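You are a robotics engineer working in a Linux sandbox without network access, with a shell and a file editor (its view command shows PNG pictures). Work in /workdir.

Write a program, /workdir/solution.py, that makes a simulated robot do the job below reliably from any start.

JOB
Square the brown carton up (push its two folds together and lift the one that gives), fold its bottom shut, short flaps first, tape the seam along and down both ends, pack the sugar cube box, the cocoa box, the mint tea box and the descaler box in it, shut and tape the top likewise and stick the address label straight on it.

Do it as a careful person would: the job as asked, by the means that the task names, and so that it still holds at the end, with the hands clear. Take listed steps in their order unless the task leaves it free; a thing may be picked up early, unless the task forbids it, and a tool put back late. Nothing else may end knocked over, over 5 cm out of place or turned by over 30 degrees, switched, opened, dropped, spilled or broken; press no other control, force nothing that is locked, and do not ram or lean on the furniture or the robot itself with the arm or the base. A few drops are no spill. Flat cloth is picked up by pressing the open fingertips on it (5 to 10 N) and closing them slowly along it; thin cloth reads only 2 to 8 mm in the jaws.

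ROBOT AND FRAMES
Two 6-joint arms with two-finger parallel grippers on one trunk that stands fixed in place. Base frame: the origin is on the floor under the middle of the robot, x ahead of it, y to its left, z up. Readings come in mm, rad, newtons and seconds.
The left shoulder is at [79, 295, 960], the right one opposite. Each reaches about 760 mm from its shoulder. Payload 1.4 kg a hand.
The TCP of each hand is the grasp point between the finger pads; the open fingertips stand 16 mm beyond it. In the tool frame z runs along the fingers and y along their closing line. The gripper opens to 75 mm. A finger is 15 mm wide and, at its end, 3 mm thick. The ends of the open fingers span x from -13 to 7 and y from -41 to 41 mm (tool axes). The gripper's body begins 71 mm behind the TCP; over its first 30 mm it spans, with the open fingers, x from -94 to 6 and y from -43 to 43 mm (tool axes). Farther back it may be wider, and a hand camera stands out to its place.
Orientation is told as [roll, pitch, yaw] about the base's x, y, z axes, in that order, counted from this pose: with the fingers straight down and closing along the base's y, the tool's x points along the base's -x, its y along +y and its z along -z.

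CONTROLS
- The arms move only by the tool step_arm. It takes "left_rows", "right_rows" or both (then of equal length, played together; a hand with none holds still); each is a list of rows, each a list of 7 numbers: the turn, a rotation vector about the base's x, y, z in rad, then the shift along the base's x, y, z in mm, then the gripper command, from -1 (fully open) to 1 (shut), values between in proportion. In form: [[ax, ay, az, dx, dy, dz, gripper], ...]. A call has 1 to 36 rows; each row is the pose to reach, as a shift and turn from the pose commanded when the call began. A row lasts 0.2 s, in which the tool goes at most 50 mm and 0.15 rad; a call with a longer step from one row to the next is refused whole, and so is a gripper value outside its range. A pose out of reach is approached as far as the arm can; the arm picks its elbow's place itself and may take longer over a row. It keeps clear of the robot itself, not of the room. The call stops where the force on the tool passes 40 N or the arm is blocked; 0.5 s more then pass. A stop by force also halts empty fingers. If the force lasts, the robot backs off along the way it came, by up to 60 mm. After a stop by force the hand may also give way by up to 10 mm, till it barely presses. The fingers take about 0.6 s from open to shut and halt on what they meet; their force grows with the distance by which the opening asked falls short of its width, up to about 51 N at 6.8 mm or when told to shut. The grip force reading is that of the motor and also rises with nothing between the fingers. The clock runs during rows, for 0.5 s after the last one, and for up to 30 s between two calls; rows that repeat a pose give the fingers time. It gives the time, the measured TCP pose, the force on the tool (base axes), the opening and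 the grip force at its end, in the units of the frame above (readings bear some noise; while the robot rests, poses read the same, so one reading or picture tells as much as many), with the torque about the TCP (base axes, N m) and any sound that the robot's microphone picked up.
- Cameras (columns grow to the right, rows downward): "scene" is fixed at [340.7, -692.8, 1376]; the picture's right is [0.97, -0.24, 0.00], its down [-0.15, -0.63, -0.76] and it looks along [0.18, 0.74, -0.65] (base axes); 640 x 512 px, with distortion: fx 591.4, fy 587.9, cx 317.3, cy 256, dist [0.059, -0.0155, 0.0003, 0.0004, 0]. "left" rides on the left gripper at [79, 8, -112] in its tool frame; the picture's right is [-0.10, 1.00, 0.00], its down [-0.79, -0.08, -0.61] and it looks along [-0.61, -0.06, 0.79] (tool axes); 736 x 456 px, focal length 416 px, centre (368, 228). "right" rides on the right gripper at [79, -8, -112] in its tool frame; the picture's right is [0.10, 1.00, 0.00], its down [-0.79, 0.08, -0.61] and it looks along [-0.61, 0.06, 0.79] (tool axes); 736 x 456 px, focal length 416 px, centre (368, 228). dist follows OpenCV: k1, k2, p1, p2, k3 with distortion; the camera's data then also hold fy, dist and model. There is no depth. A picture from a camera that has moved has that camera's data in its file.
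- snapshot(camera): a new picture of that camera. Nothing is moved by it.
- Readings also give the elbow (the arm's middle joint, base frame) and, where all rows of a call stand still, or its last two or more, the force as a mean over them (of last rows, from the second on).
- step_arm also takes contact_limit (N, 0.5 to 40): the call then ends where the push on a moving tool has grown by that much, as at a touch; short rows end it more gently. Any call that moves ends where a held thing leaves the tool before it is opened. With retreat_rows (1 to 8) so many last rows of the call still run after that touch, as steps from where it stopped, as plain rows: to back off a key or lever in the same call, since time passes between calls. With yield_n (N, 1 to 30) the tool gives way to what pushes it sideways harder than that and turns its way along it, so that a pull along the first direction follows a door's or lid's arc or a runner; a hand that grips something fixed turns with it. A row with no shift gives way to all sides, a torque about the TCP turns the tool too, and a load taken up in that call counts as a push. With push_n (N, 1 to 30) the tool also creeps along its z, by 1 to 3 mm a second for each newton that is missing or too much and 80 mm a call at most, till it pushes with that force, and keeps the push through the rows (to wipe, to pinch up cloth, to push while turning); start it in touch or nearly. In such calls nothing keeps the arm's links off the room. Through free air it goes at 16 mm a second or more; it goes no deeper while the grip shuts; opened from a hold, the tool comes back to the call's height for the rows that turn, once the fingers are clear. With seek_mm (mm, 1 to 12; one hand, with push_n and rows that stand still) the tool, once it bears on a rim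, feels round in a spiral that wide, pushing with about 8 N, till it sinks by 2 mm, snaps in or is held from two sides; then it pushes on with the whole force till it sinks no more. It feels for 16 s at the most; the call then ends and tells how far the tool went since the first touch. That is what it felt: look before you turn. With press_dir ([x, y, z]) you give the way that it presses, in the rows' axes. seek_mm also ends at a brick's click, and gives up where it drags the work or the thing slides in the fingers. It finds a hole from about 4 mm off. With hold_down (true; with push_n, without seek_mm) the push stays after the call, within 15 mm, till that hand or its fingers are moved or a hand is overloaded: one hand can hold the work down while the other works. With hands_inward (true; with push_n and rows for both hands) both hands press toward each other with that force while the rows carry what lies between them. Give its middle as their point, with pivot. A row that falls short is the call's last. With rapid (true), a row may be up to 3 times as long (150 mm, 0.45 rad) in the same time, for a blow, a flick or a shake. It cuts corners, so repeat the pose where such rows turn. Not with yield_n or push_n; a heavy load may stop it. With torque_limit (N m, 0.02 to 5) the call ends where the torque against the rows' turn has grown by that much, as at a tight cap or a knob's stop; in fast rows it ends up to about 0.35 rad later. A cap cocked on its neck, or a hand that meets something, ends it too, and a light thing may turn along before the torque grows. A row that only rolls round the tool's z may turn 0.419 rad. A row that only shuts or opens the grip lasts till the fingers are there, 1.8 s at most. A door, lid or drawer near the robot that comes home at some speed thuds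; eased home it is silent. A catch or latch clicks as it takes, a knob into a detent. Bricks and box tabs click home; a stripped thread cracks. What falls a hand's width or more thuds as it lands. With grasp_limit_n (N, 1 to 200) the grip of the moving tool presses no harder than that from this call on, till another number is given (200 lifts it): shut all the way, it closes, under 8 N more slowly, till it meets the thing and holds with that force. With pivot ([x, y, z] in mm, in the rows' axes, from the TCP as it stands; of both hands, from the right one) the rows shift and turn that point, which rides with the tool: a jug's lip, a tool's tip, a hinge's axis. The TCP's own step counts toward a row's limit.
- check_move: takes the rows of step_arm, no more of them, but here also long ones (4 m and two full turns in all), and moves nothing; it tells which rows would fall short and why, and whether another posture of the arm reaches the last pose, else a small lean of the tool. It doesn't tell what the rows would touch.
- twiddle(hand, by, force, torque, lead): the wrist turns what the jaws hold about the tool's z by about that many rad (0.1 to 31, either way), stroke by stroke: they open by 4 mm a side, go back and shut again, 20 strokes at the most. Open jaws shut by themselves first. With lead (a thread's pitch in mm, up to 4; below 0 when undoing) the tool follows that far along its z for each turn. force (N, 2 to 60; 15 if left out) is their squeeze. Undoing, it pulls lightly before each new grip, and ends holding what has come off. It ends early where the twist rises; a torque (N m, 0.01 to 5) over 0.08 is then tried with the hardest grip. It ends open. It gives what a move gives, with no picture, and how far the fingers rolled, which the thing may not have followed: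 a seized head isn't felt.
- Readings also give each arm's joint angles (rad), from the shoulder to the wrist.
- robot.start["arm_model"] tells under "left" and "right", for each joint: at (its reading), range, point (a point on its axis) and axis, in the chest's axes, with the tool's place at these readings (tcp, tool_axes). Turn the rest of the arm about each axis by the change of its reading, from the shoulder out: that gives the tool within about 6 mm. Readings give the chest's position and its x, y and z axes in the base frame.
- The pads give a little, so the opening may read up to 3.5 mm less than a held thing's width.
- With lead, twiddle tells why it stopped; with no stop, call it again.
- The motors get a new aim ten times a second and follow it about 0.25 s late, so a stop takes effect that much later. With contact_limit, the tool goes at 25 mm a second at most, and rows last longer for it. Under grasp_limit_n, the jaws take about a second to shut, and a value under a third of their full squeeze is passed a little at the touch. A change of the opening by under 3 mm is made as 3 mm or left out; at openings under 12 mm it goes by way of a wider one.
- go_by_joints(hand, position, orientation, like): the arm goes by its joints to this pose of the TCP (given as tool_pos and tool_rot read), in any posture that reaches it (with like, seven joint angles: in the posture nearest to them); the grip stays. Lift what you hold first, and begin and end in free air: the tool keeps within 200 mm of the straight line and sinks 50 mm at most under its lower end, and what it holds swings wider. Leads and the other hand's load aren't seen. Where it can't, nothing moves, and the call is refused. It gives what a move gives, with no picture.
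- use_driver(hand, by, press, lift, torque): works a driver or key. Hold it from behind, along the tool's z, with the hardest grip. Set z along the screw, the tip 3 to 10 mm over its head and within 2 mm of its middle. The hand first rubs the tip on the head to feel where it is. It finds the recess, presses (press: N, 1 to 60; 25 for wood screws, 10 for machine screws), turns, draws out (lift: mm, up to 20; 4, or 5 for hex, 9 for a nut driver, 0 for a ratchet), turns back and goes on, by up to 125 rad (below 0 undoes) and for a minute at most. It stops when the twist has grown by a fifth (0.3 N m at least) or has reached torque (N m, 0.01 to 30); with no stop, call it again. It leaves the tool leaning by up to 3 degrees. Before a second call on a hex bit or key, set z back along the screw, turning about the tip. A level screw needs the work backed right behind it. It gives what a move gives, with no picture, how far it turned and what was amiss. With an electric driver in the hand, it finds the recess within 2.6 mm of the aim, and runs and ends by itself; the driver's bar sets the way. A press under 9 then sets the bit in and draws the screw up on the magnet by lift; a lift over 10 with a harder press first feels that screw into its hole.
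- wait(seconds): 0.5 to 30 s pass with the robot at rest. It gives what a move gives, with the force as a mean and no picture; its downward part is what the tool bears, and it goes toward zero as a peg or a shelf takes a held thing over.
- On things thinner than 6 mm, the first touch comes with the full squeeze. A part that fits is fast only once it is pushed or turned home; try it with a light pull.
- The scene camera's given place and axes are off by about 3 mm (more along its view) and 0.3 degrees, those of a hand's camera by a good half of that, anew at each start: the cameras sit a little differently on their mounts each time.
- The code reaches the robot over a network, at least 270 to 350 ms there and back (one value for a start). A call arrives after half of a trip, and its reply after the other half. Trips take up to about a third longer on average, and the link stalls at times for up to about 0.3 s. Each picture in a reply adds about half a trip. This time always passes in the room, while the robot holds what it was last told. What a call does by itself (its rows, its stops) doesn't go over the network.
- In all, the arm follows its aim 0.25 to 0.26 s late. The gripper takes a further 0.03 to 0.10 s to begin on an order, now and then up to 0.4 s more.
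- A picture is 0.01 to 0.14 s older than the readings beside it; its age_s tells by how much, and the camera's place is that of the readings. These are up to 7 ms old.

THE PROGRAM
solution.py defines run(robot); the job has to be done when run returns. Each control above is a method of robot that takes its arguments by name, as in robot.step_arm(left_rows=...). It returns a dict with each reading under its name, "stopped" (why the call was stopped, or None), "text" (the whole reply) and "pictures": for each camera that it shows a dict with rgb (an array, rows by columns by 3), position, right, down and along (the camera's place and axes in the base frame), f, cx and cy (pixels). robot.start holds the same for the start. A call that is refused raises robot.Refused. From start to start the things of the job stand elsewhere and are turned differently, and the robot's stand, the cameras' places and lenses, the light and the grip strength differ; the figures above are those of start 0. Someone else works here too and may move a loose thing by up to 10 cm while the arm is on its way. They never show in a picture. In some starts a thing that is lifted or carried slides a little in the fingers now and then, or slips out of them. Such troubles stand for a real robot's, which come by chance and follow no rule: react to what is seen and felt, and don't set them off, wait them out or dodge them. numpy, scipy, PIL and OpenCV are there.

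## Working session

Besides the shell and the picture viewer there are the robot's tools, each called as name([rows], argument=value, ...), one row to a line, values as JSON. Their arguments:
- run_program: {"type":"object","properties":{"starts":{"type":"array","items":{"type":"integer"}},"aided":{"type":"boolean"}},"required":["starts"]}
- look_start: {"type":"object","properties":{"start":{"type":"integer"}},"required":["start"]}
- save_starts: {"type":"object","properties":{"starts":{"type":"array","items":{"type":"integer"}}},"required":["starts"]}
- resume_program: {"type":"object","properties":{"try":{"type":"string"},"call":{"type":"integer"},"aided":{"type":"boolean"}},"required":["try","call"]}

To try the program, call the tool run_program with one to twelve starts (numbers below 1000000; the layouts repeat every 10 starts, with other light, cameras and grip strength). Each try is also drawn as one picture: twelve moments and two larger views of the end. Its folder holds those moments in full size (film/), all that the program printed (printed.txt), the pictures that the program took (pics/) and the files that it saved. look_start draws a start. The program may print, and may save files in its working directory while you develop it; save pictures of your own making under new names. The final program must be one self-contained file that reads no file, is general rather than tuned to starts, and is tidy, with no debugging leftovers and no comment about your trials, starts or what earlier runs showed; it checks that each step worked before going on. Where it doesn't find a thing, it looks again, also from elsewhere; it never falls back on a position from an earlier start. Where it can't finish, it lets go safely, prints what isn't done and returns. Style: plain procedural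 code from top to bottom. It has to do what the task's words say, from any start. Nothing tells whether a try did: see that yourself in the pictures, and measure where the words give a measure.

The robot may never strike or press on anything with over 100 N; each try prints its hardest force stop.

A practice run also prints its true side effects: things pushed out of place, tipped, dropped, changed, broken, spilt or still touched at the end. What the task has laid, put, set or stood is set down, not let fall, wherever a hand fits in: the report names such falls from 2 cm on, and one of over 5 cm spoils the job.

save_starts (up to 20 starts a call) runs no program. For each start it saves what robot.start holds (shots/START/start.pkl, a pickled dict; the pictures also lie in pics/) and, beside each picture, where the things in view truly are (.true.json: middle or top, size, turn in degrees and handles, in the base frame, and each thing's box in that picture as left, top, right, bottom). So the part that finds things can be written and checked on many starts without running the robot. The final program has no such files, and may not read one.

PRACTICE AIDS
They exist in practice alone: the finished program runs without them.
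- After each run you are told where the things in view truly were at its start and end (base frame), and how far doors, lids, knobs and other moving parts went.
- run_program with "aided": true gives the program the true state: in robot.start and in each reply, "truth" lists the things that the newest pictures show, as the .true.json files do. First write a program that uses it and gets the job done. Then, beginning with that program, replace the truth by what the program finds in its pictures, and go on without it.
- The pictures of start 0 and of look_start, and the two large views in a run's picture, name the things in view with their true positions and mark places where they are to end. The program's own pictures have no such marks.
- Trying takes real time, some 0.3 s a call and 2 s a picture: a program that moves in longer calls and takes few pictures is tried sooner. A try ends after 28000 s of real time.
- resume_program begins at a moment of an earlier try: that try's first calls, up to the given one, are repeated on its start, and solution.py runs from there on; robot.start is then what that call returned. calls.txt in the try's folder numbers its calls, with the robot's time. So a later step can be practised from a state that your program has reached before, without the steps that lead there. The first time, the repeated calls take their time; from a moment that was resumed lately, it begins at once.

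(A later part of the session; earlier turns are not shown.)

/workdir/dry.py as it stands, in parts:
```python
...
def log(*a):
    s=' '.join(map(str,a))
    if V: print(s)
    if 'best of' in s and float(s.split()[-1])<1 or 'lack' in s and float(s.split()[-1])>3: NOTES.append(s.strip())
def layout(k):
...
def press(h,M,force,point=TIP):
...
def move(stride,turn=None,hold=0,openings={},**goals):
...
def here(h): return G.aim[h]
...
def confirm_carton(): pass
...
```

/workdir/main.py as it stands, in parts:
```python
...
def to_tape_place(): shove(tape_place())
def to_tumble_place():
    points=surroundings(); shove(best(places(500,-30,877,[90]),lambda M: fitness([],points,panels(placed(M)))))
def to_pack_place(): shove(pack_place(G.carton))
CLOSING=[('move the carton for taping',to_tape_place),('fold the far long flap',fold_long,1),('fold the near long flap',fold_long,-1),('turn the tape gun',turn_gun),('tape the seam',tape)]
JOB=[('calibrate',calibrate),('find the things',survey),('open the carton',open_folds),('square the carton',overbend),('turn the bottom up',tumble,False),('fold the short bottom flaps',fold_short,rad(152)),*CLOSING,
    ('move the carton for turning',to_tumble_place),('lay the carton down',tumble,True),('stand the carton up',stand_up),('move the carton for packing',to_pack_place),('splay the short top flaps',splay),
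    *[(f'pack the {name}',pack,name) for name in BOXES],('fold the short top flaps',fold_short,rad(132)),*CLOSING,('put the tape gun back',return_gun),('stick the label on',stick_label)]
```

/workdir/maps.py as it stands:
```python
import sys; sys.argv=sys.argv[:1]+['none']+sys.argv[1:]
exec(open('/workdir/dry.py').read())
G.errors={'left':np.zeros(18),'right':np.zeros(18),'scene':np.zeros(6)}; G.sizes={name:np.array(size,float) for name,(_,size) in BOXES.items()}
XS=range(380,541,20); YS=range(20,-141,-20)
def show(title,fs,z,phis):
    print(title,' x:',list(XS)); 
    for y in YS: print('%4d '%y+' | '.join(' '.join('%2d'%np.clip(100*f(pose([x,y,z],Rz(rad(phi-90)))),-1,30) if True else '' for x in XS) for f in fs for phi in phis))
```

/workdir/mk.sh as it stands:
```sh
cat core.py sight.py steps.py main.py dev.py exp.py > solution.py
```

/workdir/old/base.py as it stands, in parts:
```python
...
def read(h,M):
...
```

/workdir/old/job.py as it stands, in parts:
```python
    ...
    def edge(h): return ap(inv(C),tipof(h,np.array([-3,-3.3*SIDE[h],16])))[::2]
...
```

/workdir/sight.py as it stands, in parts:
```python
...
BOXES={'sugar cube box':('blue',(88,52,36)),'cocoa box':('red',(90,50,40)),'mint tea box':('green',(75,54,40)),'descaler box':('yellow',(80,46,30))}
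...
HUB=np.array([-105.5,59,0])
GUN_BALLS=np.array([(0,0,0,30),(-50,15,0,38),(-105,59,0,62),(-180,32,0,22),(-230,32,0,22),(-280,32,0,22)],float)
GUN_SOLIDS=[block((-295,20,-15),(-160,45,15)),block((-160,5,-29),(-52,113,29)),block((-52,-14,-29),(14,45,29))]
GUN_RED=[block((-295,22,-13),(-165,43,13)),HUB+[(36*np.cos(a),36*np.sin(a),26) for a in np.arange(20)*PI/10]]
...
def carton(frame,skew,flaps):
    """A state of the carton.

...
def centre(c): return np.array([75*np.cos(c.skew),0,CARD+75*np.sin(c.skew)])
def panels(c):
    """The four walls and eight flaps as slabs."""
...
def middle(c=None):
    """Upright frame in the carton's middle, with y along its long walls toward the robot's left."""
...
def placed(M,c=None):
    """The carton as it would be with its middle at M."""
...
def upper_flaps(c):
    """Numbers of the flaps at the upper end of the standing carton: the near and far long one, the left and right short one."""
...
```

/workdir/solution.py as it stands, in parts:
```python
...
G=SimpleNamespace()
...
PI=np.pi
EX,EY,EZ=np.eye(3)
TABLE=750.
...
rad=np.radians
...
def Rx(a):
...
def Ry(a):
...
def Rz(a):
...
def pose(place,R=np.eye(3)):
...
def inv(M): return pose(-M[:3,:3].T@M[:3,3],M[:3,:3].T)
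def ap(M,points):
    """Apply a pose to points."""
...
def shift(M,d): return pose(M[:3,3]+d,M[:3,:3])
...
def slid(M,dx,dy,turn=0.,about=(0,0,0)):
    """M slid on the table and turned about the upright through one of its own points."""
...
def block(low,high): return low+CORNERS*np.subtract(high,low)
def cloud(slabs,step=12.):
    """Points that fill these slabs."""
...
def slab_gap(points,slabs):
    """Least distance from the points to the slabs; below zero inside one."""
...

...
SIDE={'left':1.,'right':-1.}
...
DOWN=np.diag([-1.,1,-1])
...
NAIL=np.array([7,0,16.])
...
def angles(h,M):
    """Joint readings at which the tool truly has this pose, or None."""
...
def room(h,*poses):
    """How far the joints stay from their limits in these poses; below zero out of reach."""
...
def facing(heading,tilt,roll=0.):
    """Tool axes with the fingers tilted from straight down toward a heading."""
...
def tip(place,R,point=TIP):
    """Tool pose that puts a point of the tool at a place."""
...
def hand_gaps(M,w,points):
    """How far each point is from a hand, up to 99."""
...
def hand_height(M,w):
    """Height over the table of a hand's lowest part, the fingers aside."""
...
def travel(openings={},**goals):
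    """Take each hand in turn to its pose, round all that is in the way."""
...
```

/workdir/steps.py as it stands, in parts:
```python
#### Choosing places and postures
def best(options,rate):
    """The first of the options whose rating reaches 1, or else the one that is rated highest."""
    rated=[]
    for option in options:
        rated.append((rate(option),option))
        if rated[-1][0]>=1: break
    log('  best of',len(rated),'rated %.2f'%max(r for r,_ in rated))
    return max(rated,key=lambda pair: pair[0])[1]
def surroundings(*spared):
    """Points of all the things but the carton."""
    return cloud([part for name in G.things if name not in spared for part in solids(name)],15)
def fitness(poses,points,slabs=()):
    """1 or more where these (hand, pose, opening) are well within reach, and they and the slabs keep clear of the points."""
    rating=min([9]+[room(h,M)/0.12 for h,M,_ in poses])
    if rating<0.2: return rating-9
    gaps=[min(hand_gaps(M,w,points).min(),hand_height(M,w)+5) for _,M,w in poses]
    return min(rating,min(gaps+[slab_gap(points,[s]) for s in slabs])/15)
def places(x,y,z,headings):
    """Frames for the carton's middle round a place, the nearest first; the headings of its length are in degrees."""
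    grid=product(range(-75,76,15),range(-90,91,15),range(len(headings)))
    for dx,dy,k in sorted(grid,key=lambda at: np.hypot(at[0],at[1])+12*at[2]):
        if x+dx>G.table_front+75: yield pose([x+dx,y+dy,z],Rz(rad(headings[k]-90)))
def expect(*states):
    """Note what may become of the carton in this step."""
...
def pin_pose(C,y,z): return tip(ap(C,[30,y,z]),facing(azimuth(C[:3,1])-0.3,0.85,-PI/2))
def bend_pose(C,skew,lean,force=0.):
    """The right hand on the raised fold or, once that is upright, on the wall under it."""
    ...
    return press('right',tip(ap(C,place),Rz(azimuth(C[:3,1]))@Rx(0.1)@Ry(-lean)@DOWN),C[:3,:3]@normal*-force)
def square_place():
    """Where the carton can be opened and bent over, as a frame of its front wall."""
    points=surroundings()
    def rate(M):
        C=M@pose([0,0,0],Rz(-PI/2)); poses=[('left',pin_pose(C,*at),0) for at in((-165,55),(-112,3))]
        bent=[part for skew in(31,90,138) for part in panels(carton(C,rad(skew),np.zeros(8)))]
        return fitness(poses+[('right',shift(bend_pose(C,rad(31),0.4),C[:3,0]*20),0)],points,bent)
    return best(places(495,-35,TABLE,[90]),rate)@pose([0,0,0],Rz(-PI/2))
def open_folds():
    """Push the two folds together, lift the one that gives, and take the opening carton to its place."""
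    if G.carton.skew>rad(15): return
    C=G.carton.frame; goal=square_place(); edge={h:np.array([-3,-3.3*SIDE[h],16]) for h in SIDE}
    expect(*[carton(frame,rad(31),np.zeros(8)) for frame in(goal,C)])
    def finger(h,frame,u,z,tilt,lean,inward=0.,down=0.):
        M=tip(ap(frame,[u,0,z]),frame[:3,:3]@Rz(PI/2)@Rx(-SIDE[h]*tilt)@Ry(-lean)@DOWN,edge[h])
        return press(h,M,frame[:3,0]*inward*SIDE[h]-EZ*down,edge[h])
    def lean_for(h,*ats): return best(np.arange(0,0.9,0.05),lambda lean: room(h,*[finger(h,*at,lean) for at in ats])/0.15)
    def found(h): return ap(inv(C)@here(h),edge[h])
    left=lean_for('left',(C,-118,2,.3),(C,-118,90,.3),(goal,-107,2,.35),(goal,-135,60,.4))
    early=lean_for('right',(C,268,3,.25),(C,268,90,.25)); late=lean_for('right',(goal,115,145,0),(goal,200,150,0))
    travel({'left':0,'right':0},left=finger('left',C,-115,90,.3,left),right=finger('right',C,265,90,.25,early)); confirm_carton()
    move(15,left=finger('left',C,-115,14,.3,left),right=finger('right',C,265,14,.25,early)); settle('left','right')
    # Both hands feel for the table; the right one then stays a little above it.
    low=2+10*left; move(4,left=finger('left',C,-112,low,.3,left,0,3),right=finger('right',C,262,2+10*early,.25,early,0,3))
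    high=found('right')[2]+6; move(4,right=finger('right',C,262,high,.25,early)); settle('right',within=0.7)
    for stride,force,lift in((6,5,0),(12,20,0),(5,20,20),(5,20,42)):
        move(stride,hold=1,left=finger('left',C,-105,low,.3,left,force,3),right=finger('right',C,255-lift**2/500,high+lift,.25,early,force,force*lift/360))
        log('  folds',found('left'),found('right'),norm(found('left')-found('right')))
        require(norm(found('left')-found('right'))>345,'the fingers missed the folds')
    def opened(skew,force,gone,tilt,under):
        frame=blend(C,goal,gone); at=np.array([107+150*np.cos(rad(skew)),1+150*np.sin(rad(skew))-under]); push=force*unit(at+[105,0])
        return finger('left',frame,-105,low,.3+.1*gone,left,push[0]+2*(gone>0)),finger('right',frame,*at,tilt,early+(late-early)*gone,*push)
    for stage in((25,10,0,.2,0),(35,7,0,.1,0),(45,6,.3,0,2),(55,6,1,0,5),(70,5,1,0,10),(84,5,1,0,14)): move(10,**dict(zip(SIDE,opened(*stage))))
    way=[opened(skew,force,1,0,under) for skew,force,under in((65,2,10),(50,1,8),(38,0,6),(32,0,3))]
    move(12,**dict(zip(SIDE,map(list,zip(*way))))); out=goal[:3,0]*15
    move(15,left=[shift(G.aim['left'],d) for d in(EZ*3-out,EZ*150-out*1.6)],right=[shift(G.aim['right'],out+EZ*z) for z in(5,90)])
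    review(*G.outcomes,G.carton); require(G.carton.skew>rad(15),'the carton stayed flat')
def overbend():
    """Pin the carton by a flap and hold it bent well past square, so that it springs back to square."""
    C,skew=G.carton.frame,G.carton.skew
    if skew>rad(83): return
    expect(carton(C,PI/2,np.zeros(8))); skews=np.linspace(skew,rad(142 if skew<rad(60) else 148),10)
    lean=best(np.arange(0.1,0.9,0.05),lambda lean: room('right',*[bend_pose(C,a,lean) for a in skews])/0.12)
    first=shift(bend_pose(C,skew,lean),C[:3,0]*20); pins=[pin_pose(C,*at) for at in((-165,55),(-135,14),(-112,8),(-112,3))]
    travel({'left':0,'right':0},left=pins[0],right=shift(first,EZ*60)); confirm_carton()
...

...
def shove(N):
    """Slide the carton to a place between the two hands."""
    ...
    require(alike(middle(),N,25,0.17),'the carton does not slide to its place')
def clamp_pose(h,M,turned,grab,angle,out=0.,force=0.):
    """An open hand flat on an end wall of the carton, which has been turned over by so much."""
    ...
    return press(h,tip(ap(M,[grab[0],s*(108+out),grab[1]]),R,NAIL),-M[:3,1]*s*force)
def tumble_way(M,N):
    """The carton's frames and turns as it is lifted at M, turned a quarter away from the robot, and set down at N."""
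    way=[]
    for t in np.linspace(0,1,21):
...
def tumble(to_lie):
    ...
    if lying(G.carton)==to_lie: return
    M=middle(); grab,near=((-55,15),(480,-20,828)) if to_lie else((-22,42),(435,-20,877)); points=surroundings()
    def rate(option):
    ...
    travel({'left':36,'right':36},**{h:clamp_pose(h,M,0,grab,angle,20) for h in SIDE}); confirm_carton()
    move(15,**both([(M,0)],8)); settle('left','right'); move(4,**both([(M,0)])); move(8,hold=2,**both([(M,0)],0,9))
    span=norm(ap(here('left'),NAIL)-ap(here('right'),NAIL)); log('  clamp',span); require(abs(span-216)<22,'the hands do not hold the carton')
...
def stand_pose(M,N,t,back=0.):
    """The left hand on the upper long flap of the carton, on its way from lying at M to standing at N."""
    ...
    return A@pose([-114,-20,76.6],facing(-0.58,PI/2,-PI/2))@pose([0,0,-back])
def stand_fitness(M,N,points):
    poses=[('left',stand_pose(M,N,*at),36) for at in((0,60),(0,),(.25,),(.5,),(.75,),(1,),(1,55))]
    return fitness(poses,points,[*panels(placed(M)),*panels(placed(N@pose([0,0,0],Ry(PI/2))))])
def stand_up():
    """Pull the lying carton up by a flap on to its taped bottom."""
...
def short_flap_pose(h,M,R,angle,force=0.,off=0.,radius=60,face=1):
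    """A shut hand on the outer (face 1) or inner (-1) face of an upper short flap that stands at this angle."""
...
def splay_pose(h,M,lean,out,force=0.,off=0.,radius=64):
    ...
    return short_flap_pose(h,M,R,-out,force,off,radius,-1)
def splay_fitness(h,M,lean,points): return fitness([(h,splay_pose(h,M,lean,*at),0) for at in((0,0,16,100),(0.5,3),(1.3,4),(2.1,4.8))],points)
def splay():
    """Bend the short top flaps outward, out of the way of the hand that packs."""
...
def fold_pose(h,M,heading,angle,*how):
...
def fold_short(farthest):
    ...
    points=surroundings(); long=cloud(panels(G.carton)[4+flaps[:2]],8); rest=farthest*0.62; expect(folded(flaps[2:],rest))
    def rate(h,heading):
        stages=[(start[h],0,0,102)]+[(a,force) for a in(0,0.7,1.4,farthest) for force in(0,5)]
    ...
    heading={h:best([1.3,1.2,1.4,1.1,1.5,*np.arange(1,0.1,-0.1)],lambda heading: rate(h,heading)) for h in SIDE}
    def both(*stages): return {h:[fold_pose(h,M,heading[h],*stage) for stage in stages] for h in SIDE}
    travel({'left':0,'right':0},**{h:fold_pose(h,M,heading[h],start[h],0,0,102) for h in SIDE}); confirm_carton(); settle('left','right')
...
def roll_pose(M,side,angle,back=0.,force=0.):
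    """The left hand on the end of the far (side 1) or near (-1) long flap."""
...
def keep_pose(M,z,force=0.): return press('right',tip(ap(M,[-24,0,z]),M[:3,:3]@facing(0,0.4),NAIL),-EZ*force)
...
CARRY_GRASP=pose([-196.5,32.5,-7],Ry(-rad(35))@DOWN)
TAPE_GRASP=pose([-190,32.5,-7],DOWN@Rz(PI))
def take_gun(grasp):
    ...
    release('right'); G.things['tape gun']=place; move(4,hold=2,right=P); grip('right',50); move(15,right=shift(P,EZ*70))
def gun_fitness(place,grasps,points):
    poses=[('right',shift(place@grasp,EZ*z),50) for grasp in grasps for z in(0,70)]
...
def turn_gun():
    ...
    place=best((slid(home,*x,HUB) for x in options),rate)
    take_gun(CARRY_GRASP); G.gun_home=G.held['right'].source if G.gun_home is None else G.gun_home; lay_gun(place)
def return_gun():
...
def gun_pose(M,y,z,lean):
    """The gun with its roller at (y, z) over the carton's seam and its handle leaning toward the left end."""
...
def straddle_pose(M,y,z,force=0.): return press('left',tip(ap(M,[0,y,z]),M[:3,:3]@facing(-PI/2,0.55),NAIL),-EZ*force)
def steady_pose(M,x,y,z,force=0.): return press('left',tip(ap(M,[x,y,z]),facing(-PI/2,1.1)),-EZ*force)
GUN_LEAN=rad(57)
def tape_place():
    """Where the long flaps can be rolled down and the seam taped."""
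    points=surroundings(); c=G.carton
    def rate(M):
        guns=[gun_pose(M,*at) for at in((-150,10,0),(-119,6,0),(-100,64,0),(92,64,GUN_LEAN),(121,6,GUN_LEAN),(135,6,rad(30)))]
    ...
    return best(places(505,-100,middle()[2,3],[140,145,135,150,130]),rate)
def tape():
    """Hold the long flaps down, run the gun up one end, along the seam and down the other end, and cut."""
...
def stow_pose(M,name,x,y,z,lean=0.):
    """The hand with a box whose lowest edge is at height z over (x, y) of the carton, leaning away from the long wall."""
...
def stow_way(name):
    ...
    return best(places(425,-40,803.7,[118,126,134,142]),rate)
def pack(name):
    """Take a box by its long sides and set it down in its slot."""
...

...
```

```bash
cd /workdir && python3 - <<'EOF'
import re
s=open('steps.py').read()
def sub(a,b,cnt=1):
    global s
    assert a in s,a
    s=s.replace(a,b)
def between(a,b,new):
    global s
    i=s.index(a); j=s.index(b,i); s=s[:i]+new+s[j:]
between("def best(","def surroundings",'''def best(options,ratings):
    """The first of the options whose ratings all reach 1, or else the one whose worst rating is highest."""
    top,choice=-np.inf,None
    for option in options:
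        worst=1.
        for rating in ratings(option):
            worst=min(worst,rating)
            if worst<top+0.04: break
        else: top,choice=worst,option
        if top>0.95: break
    log('  best of rated %.2f'%top,ratings.__qualname__)
    return choice
''')
between("def fitness(","def places",'''def reachable(h,*poses):
    margin=room(h,*poses); return margin/0.12 if margin>0.02 else margin-9
def fitness(h,w,poses,points):
    """Ratings of how far a hand in these poses is within reach, and how far from the points and the table."""
    for M in poses:
        yield reachable(h,M); yield min(hand_gaps(M,w,points).min(),hand_height(M,w)+4)/12
def spaced(slabs,points,gap=15): return(slab_gap(points,[s])/gap for s in slabs)
''')
between("def square_place","def open_folds",'''def square_place():
    """Where the carton can be opened, bent over and picked up, as a frame of its front wall."""
    points=surroundings()
    def ratings(M):
        C=M@pose([0,0,0],Rz(-PI/2))
        yield from fitness('left',0,[pin_pose(C,*at) for at in((-165,55),(-112,3))],points)
        yield from fitness('right',0,[shift(bend_pose(C,rad(31),0.4),C[:3,0]*20)],points)
        for skew in(31,90,138): yield from spaced(panels(carton(C,rad(skew),np.zeros(8))),points)
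        for h in SIDE: yield from fitness(h,36,[clamp_pose(h,shift(M,EZ*78),0,GRAB[False],20)],points)
    return best(places(495,-35,TABLE,[90]),ratings)@pose([0,0,0],Rz(-PI/2))
''')
between("    C=G.carton.frame; goal=square_place()","    travel({'left':0,'right':0},left=finger",'''    goal=square_place(); points=surroundings(); edge={h:np.array([-3,-3.3*SIDE[h],16]) for h in SIDE}
    expect(*[carton(frame,rad(31),np.zeros(8)) for frame in(goal,G.carton.frame)])
    def finger(h,frame,u,z,tilt,lean,inward=0.,down=0.):
        M=tip(ap(frame,[u,0,z]),frame[:3,:3]@Rz(PI/2)@Rx(-SIDE[h]*tilt)@Ry(-lean)@DOWN,edge[h])
        return press(h,M,frame[:3,0]*inward*SIDE[h]-EZ*down,edge[h])
    def lean_for(h,*ats): return best(np.arange(0,0.9,0.05),lambda lean: [room(h,finger(h,*at,lean))/0.15 for at in ats])
    def found(h): return ap(inv(C)@here(h),edge[h])
    def elbow_room(along):
        for h,at in(('left',(-115,2,.3)),('right',(265,3,.25))):
            frame=G.carton.frame@pose(EY*along); yield hand_gaps(finger(h,frame,*at,lean_for(h,(frame,*at))),0,points).min()/8
    along=best([0,-12,12,-24,24,-34,34],elbow_room); C=G.carton.frame@pose(EY*along); goal=goal@pose(EY*along)
    left=lean_for('left',(C,-118,2,.3),(C,-118,90,.3),(goal,-107,2,.35),(goal,-135,60,.4))
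    early=lean_for('right',(C,268,3,.25),(C,268,90,.25)); late=lean_for('right',(goal,115,145,0),(goal,200,150,0))
''')
sub("lambda lean: room('right',*[bend_pose(C,a,lean) for a in skews])/0.12)","lambda lean: (reachable('right',bend_pose(C,a,lean)) for a in skews))")
between("def clamp_pose","def tumble_way",'''# Where the hands clamp the end walls: to turn the carton on to its flaps, and to lay it down again.
GRAB={False:(-22,46),True:(-62,15)}
def clamp_pose(h,M,turned,grab,out=0.,force=0.):
    """An open hand flat on an end wall of the carton, which has been turned over by so much."""
    s=SIDE[h]; angle=rad(100); lean=np.arcsin(min(np.sin(rad(24)),0.215/-np.cos(angle+turned)))
    R=M[:3,:3]@Ry(angle-PI)@Rx(-s*(PI/2-lean))@Rz(s*PI/2)@DOWN
    return press(h,tip(ap(M,[grab[0],s*(108+out),grab[1]]),R,NAIL),-M[:3,1]*s*force)
''')
between("    M=middle(); grab,near=","    move(15,**both([(M,0)],8))",'''    M=middle(); grab=GRAB[to_lie]; points=surroundings()
    def ratings(N):
        end=N@pose([0,0,0],Ry(PI/2)); yield from spaced(panels(placed(end)),points)
        for h in SIDE: yield from fitness(h,36,[clamp_pose(h,end,PI/2,grab,14)],points)
        for h in SIDE: yield from fitness(h,36,(clamp_pose(h,*at,grab,0,9) for at in tumble_way(M,N)[:2:-3]),points)
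    way=tumble_way(M,best(places(*((480,-20,828) if to_lie else(435,-20,877)),[90]),ratings)); expect(placed(shift(way[-1][0],EZ*2)))
    def both(way,*how): return {h:[clamp_pose(h,*at,grab,*how) for at in way] for h in SIDE}
    travel({'left':36,'right':36},**{h:clamp_pose(h,M,0,grab,20) for h in SIDE}); confirm_carton()
''')
between("def stand_fitness","def stand_up",'''def stand_fitness(M,N,points):
    yield from fitness('left',36,(stand_pose(M,N,*at) for at in((0,60),(0,),(1,55),(1,),(.25,),(.5,),(.75,))),points)
    yield from spaced([*panels(placed(M)),*panels(placed(N@pose([0,0,0],Ry(PI/2))))],points)
''')
between("def splay_fitness","def splay():",'''def splay_fitness(h,M,lean,points): return fitness(h,0,(splay_pose(h,M,lean,*at) for at in((0,0,16,100),(0.5,3),(1.3,4),(2.1,4.8))),points)
''')
between("    def rate(h,heading):","    def both(*stages): return {h:[fold_pose",'''    def ratings(h,heading):
        free=[fold_pose(h,M,heading,*at) for at in((start[h],0,0,102),(0,),(0.7,),(1.4,),(farthest,))]
        yield from fitness(h,0,free+[fold_pose(h,M,heading,a,5) for a in(0,1.4)],points); yield reachable(h,fold_pose(h,M,heading,farthest,5))
        for P in free[:-1]: yield hand_gaps(P,0,long).min()/10
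    heading={h:best([1.3,1.2,1.4,1.1,1.5,*np.arange(1,0.1,-0.1)],lambda heading: ratings(h,heading)) for h in SIDE}
''')
between("def gun_fitness","    take_gun(CARRY_GRASP); G.gun_home",'''def gun_fitness(place,grasps,points): return fitness('right',50,(shift(place@grasp,EZ*z) for grasp in grasps for z in(0,70)),points)
def turn_gun():
    """Lay the gun so that it can be taken for taping."""
    home=G.things['tape gun']; points=surroundings('tape gun'); others=np.r_[points,cloud(panels(G.carton))]
    if min(gun_fitness(home,[TAPE_GRASP],points))>0.5: return
    options=sorted(product(range(0,-101,-20),[-25],rad(range(20,81,6))),key=lambda x: 60*x[2]-x[0])
    def ratings(place):
        yield from gun_fitness(place,(TAPE_GRASP,CARRY_GRASP),points); yield from spaced(ap(place,GUN_SOLIDS),others,50)
    place=best((slid(home,*x,HUB) for x in options),ratings)
''')
between("    points=surroundings(); c=G.carton\n    def rate(M):","def tape():",'''    points=surroundings()
    def ratings(M):
        yield from spaced(panels(placed(M)),points)
        guns=[gun_pose(M,*at) for at in((-150,16,0),(-119,6,0),(-100,64,0),(92,64,GUN_LEAN),(121,1,GUN_LEAN),(139,1,rad(30)))]
        yield from fitness('right',22,[P@TAPE_GRASP for P in guns]+[keep_pose(M,90)],points)
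        yield from fitness('left',40,(roll_pose(M,side,a,back) for side in(1,-1) for a,back in((0,50),(0,0),(rad(78),0),(rad(47),60))),points)
        yield from fitness('left',40,[straddle_pose(M,45,118),straddle_pose(M,45,52,13),steady_pose(M,140,30,100),steady_pose(M,0,-25,58,12)],points)
        yield from spaced([part for P in guns for part in ap(P,GUN_SOLIDS)],points,12)
    return best(places(505,-100,middle()[2,3],[140,145,135,150,130]),ratings)
''')
between("    def rate(M):\n        rating=fitness([('left',stow_pose","def pack(name)",'''    def ratings(M):
        yield from fitness('left',60,(stow_pose(M,name,*at) for name in BOXES for at in stow_way(name)[::2]),points)
        walls=panels(placed(M,c)); yield from spaced(walls,points); walls=cloud(walls,20)
        for P in picks: yield hand_gaps(P,75,walls).min()/12
        for h in SIDE: yield max(min(splay_fitness(h,M,lean,points)) for lean in(0.25,0.45))
    return best(places(425,-40,803.7,[118,126,134,142]),ratings)
''')
open('steps.py','w').write(s)
s=open('main.py').read()
between("def to_tumble_place","def to_pack_place",'''def to_tumble_place():
    points=surroundings()
    def ratings(M):
        yield from spaced(panels(placed(M)),points)
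        for h in SIDE: yield from fitness(h,36,[clamp_pose(h,M,0,GRAB[True],20),clamp_pose(h,M,0,GRAB[True],0,9)],points)
    shove(best(places(500,-30,877,[90]),ratings))
''')
open('main.py','w').write(s)
s=open('sight.py').read()
sub("block((-160,5,-29),(-52,113,29)),block((-52,-14,-29),(14,45,29))]","block((-60,-14,-29),(14,45,29)),*[ap(pose(HUB,Rz(a)),block((-51,-21,-29),(51,21,29))) for a in np.arange(4)*PI/4]]")
open('sight.py','w').write(s)
s=open('dry.py').read()
sub("float(s.split()[-1])<1 or","float(s.split()[3])<0.9 or")
sub("NOTES.append(s.strip())","NOTES.append(s.strip().replace('best of rated ','').split('.<')[0])")
open('dry.py','w').write(s)
EOF
cat > dryall.sh <<'EOF'
(python3 dry.py 0 1 2 3 4 $1 > tmp/d1.txt 2>&1 &  python3 dry.py 5 6 7 8 9 $1 > tmp/d2.txt 2>&1; wait); cat tmp/d1.txt tmp/d2.txt | tr -s ' ' | sed 's/\. /,/g' | cut -c1-210
EOF
sh dryall.sh
```

```text
== layout 0 front 311.0
 turn the bottom up: -> [435,-20.] 90 46s ['route left 1 lack 4'] 
 move the carton for taping: -> [ 505,-115.] 135 8s ['0.84 tape_place'] 
 tape the seam: -> [ 505,-115.] 135 5s ['room -0.05 right pressed', 'arms -17.63 '] ['route right 3 lack 9'] 
== layout 1 front 318.0
 turn the bottom up: -> [420,-20.] 90 31s 
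 stand the carton up: -> [425,-40.] 126 6s ['thing 4.49 right tape gun tcp[ 494,-159,845.] at[ 505,-306,808.] tool[ 102,-20,-110.]'] 
 pack the mint tea box: -> [425,-40.] 126 2s ['thing 7.95 left label tcp[536,222,842.] at[590,243,825.] tool[-47,-7,37.]'] 
 pack the descaler box: -> [425,-40.] 126 2s ['thing -4.92 left label tcp[543,333,832.] at[588,319,825.] tool[-40,-11,24.]'] 
 fold the short top flaps: -> [425,-40.] 126 17s ['0.25 fold_short'] 
 move the carton for taping: -> [520,-85.] 140 7s ['0.74 tape_place'] 
 tape the seam: -> [520,-85.] 140 5s ['room -0.08 right pressed'] ['route right 3 lack 9'] 
== layout 2 front 315.0
 open the carton: -> [465,-84.] 90 1s ['thing 6.79 right tape gun tcp[ 452,-226,770.] at[ 533,-268,808.] tool[-81,-31,-47.]'] ['0.51 open_folds'] 
 stand the carton up: -> [425,-40.] 118 2s ['thing -1.21 right tape gun tcp[ 502,-157,845.] at[ 486,-295,808.] tool[ 95,-23,-105.]'] 
 fold the short top flaps: -> [425,-40.] 118 1s ['0.89 fold_short'] 
 move the carton for taping: -> [520,-85.] 140 7s ['thing -11.29 right tape gun tcp[ 532,-164,822.] at[ 487,-295,808.] tool[ 87,-5,-109.]'] ['0.74 tape_place'] 
 tape the seam: -> [520,-85.] 140 5s ['room -0.08 right'] ['route right 3 lack 9'] 
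== layout 3 front 307.0
 open the carton: -> [ 480,-159.] 90 2s ['thing 1.28 left label tcp[512,54,767.] at[559,116,825.] tool[-48,44,-72.]'] ['0.81 square_place', '-0.03 open_folds'] 
 lay the carton down: -> [480,-20.] 90 2s ['thing 7.20 left mint tea box tcp[494,105,885.] at[508,169,790.] tool[-103,-30,-43.]'] ['0.62 tumble'] 
 pack the mint tea box: -> [395,-55.] 142 3s ['thing 6.85 left descaler box tcp[464,143,787.] at[454,195,780.] tool[12,51,3.]'] 
 fold the short top flaps: -> [395,-55.] 142 25s ['0.01 fold_short'] 
 move the carton for taping: -> [ 505,-115.] 135 38s ['0.84 tape_place'] 
 tape the seam: -> [ 505,-115.] 135 5s ['room -0.05 right pressed', 'arms -17.63 '] ['route right 3 lack 9'] 
== layout 4 front 265.0
 open the carton: -> [ 450,-159.] 90 2s ['thing 7.78 left label tcp[447,35,783.] at[529,108,825.] tool[-82,51,-67.]'] ['0.60 square_place'] 
 turn the bottom up: -> [420,-20.] 90 19s ['0.78 tumble'] 
 move the carton for taping: -> [490,-85.] 140 12s 
 move the carton for turning: -> [500,-90.] 90 3s ['0.88 to_tumble_place'] 
 lay the carton down: -> [450,-20.] 90 2s ['thing 3.34 left beyond the boxes tcp[464,112,885.] at[499,364,845.] tool[ -87,-41,-239.]'] ['0.34 tumble'] 
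 fold the short top flaps: -> [380,-85.] 142 26s ['0.01 fold_short', 'route left 1 lack 6'] 
 move the carton for taping: -> [ 490,-130.] 130 37s ['0.71 tape_place', 'route left 2 lack 6'] 
 tape the seam: -> [ 490,-130.] 130 9s ['room 0.02 right', 'arms -24.42 '] ['route right 4 lack 10'] 
== layout 5 front 358.0
 open the carton: -> [ 529,-191.] 106 1s ['room -1.00 left pressed', 'thing 2.56 right tape gun tcp[ 596,-373,768.] at[ 579,-433,808.] tool[ 8,-42,-61.]'] ['0.22 open_folds'] a pose is out of reach of the left 
== layout 6 front 250.0
 turn the bottom up: -> [435,-20.] 90 38s ['route left 1 lack 4'] 
 lay the carton down: -> [495,-20.] 90 5s ['thing 7.66 left mint tea box tcp[509,105,885.] at[519,170,790.] tool[-104,-26,-44.]'] ['0.66 tumble'] 
 fold the short top flaps: -> [425,-40.] 142 37s ['0.01 fold_short', 'route left 2 lack 8'] 
 move the carton for taping: -> [ 505,-115.] 135 27s ['0.84 tape_place'] 
 tape the seam: -> [ 505,-115.] 135 5s ['room -0.05 right', 'arms -17.63 '] ['route right 3 lack 9'] 
== layout 7 front 350.0
 open the carton: -> [ 525,-174.] 90 2s ['thing 5.52 left mint tea box tcp[571,82,770.] at[554,114,790.] tool[ 12,21,-33.]'] ['0.82 square_place', '0.11 open_folds'] 
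 turn the bottom up: -> [450,-20.] 90 23s ['0.79 tumble'] 
 lay the carton down: -> [510,-35.] 90 2s ['room -0.01 right pressed', 'thing 5.88 left beyond the boxes tcp[524,97,885.] at[558,360,845.] tool[ -90,-40,-249.]'] ['0.34 tumble'] 
 stand the carton up: -> [440,-55.] 134 5s ['-0.56 pack_place'] 
 move the carton for packing: -> [440,-55.] 134 1s ['-0.56 pack_place'] 
 fold the short top flaps: -> [440,-55.] 134 30s ['0.01 fold_short'] 
 move the carton for taping: -> [ 505,-115.] 135 8s ['0.84 tape_place'] 
 tape the seam: -> [ 505,-115.] 135 5s ['room -0.05 right pressed', 'arms -17.63 '] ['route right 3 lack 10'] 
== layout 8 front 239.0
 open the carton: -> [450,-84.] 90 2s ['thing 4.01 left label tcp[436,103,766.] at[522,187,825.] tool[-97,47,-80.]'] ['0.76 square_place'] 
 stand the carton up: -> [425,-40.] 118 3s ['thing 6.24 right tape gun tcp[ 473,-157,845.] at[ 458,-316,808.] tool[ 104,-29,-122.]'] 
 pack the mint tea box: -> [425,-40.] 118 3s ['thing -6.62 left label tcp[454,237,842.] at[498,231,825.] tool[-32,-16,31.]'] 
 fold the short top flaps: -> [425,-40.] 118 1s ['0.89 fold_short'] 
 move the carton for taping: -> [ 505,-115.] 135 6s ['0.84 tape_place'] 
 tape the seam: -> [ 505,-115.] 135 7s ['room -0.05 right pressed', 'arms -17.63 '] ['route right 3 lack 9'] 
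== layout 9 front 298.0
 open the carton: -> [ 495,-114.] 90 1s ['thing 3.55 right tape gun tcp[ 407,-309,770.] at[ 455,-354,808.] tool[-54,-27,-46.]'] ['0.32 open_folds'] 
 turn the bottom up: -> [435,-20.] 90 34s ['route left 1 lack 5'] 
 fold the short top flaps: -> [410,-55.] 142 37s ['0.01 fold_short', 'route left 2 lack 8'] 
 move the carton for taping: -> [ 505,-115.] 135 40s ['0.84 tape_place'] 
 tape the seam: -> [ 505,-115.] 135 5s ['room -0.05 right pressed', 'arms -17.63 '] ['route right 3 lack 9'] 
```

```bash
cd /workdir && cat > t.py <<'EOF'
exec(open('/workdir/maps.py').read())
c0=carton(np.eye(4),PI/2,np.zeros(8)); up=carton(pose([0,0,0],np.c_[-EY,EZ,-EX])@pose(-centre(c0)),PI/2,[PI/2]*4+[0]*4)
print(np.linalg.det(up.frame[:3,:3]))
for x,y,phi in ((415,-50,142),(415,-50,156)):
  M=pose([x,y,803.7],Rz(rad(phi-90))); c=placed(M,up); long=cloud(panels(c)[4+upper_flaps(c)[:2]],8)
  for h in SIDE:
    print(phi,h,'tilts .15 .3 .45 .6 .75 .9 1.05 per angle -90(102),-45,0,40,80,132')
    for hd in (0,0.3,0.6,0.9,1.2,1.5,1.8):
        row=[]
        for a,r in ((-1.58,102),(-0.8,70),(0,60),(0.7,60),(1.4,60),(2.3,60)):
            o=''
            for tilt in np.arange(.15,1.1,.15):
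                R=facing(-SIDE[h]*hd,tilt); P=short_flap_pose(h,M,R,a,0,0,r); m=room(h,P,short_flap_pose(h,M,R,a,5*(a>-1),0,r)); g=hand_gaps(P,0,long).min()
                o+='.' if m<0.08 else 'x' if g<8 else 'O'
            row.append(o)
        print('  %.1f'%hd,*row)
# tape reach
M=pose([505,-115,803.7],Rz(rad(45)))
for y,z,l in ((-150,16,0),(-119,6,0),(92,64,57),(121,1,57),(121,1,43),(139,1,50),(139,1,36),(139,1,22),(139,31,36),(139,61,36)):
    P=gun_pose(M,y,z,rad(l))@TAPE_GRASP; print(y,z,l,P[:3,3].round(),angles('right',P).round(2)*100,'%.2f'%room('right',P))
EOF
python3 t.py
```

```text
1.0
142 left tilts .15 .3 .45 .6 .75 .9 1.05 per angle -90(102),-45,0,40,80,132
  0.0 OOO.... OOO.... OOOO... OOO.... OOO.... xxOx...
  0.3 OOOOO.. OOOOOO. OOOOOO. OOOOOOx OOOOxxx xxxxxxx
  0.6 OOOOOOO OOOOOOO OOOOOOO OOOOOxx OOOxxxx xxxxxxx
  0.9 OOOOOOO OOOOOOO OOOOOOO OOOOOxx OOOxxxx xxxxxxx
  1.2 OOOOOOO OOOOOOO OOOOOOO OOOOOOO OOOOOOO OOOOOOO
  1.5 OOOOOO. OOOOOOO OOOOOOO OOOOOOO OOOOOOO OOOOOOO
  1.8 OOOOOO. OOOOOOO OOOOOOO OOOOOOO OOOOOOO OOOOOOO
142 right tilts .15 .3 .45 .6 .75 .9 1.05 per angle -90(102),-45,0,40,80,132
  0.0 .OOOOOO .OOOOOO .OOOOOO OOOOOOx OOOOxxx xxOxxxx
  0.3 ..OOOOO .OOOOOO .OOOOOx OOOOOOx OOOOxxx xxxxxxx
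  0.6 ...OOOO ..OOOOO .OOOOOO OOOOOxx OOOxxxx xxxxxxx
  0.9 ....... ....... ....... OOOOOxx OOOxxxx xxxxxxx
  1.2 ....... ....... ....... O...... OOOOO.. OOOOO..
  1.5 ....... ....... ....... ....... OO..... OO.....
  1.8 ....... ....... ....... ....... ....... .......
156 left tilts .15 .3 .45 .6 .75 .9 1.05 per angle -90(102),-45,0,40,80,132
  0.0 ....... ....... ....... ....... O...... x......
  0.3 OO..... OOO.... OOO.... OOO.... OOOO... xxxxx..
  0.6 OOOOO.. OOOOO.. OOOOOO. OOOOOxx OOOxxxx xxxxxxx
  0.9 OOOOOOO OOOOOOO OOOOOOO OOOOOxx OOOxxxx xxxxxxx
  1.2 OOOOOOO OOOOOOO OOOOOOO OOOOOOO OOOOOOO OOOOOOO
  1.5 OOOOOOO OOOOOOO OOOOOOO OOOOOOO OOOOOOO OOOOOOO
  1.8 OOOOOOO OOOOOOO OOOOOOO OOOOOOO OOOOOOO OOOOOOO
156 right tilts .15 .3 .45 .6 .75 .9 1.05 per angle -90(102),-45,0,40,80,132
  0.0 ...OOOO ..OOOOO .OOOOOO OOOOOOx OOOOxxx xxOxxxx
  0.3 .....OO ...OOOO ..OOOOx OOOOOOx OOOOxxx xxxxxxx
  0.6 ....... ....... ....... .OOOOxx OOOxxxx xxxxxxx
  0.9 ....... ....... ....... ....... OOOxx.. xxxxxx.
  1.2 ....... ....... ....... ....... OO..... OOO....
  1.5 ....... ....... ....... ....... ....... .......
  1.8 ....... ....... ....... ....... ....... .......
-150 16 0 [ 639. -239. 1010.] [-12.  61. 171. -75.  66.  -0.] 0.63
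-119 6 0 [ 617. -217. 1000.] [ -8.  55. 186. -84.  71.  -0.] 0.67
92 64 57 [345.  55. 998.] [ 108.   18.  253. -114.  186.  -99.] 0.40
121 1 57 [324.  76. 935.] [ 117.   48.  253. -144.  196.  -99.] 0.10
121 1 43 [350.  50. 966.] [ 104.   27.  257. -127.  182.  -75.] 0.27
139 1 50 [324.  76. 952.] [ 116.   39.  252. -134.  195.  -87.] 0.20
139 1 36 [351.  49. 978.] [ 101.   20.  256. -119.  180.  -63.] 0.34
139 1 22 [383.  17. 993.] [  83.   10.  256. -109.  162.  -38.] 0.45
139 31 36 [ 351.   49. 1008.] [ 101.    9.  252. -103.  180.  -63.] 0.50
139 61 36 [ 351.   49. 1038.] [101.  -1. 246. -88. 180. -63.] 0.59
```

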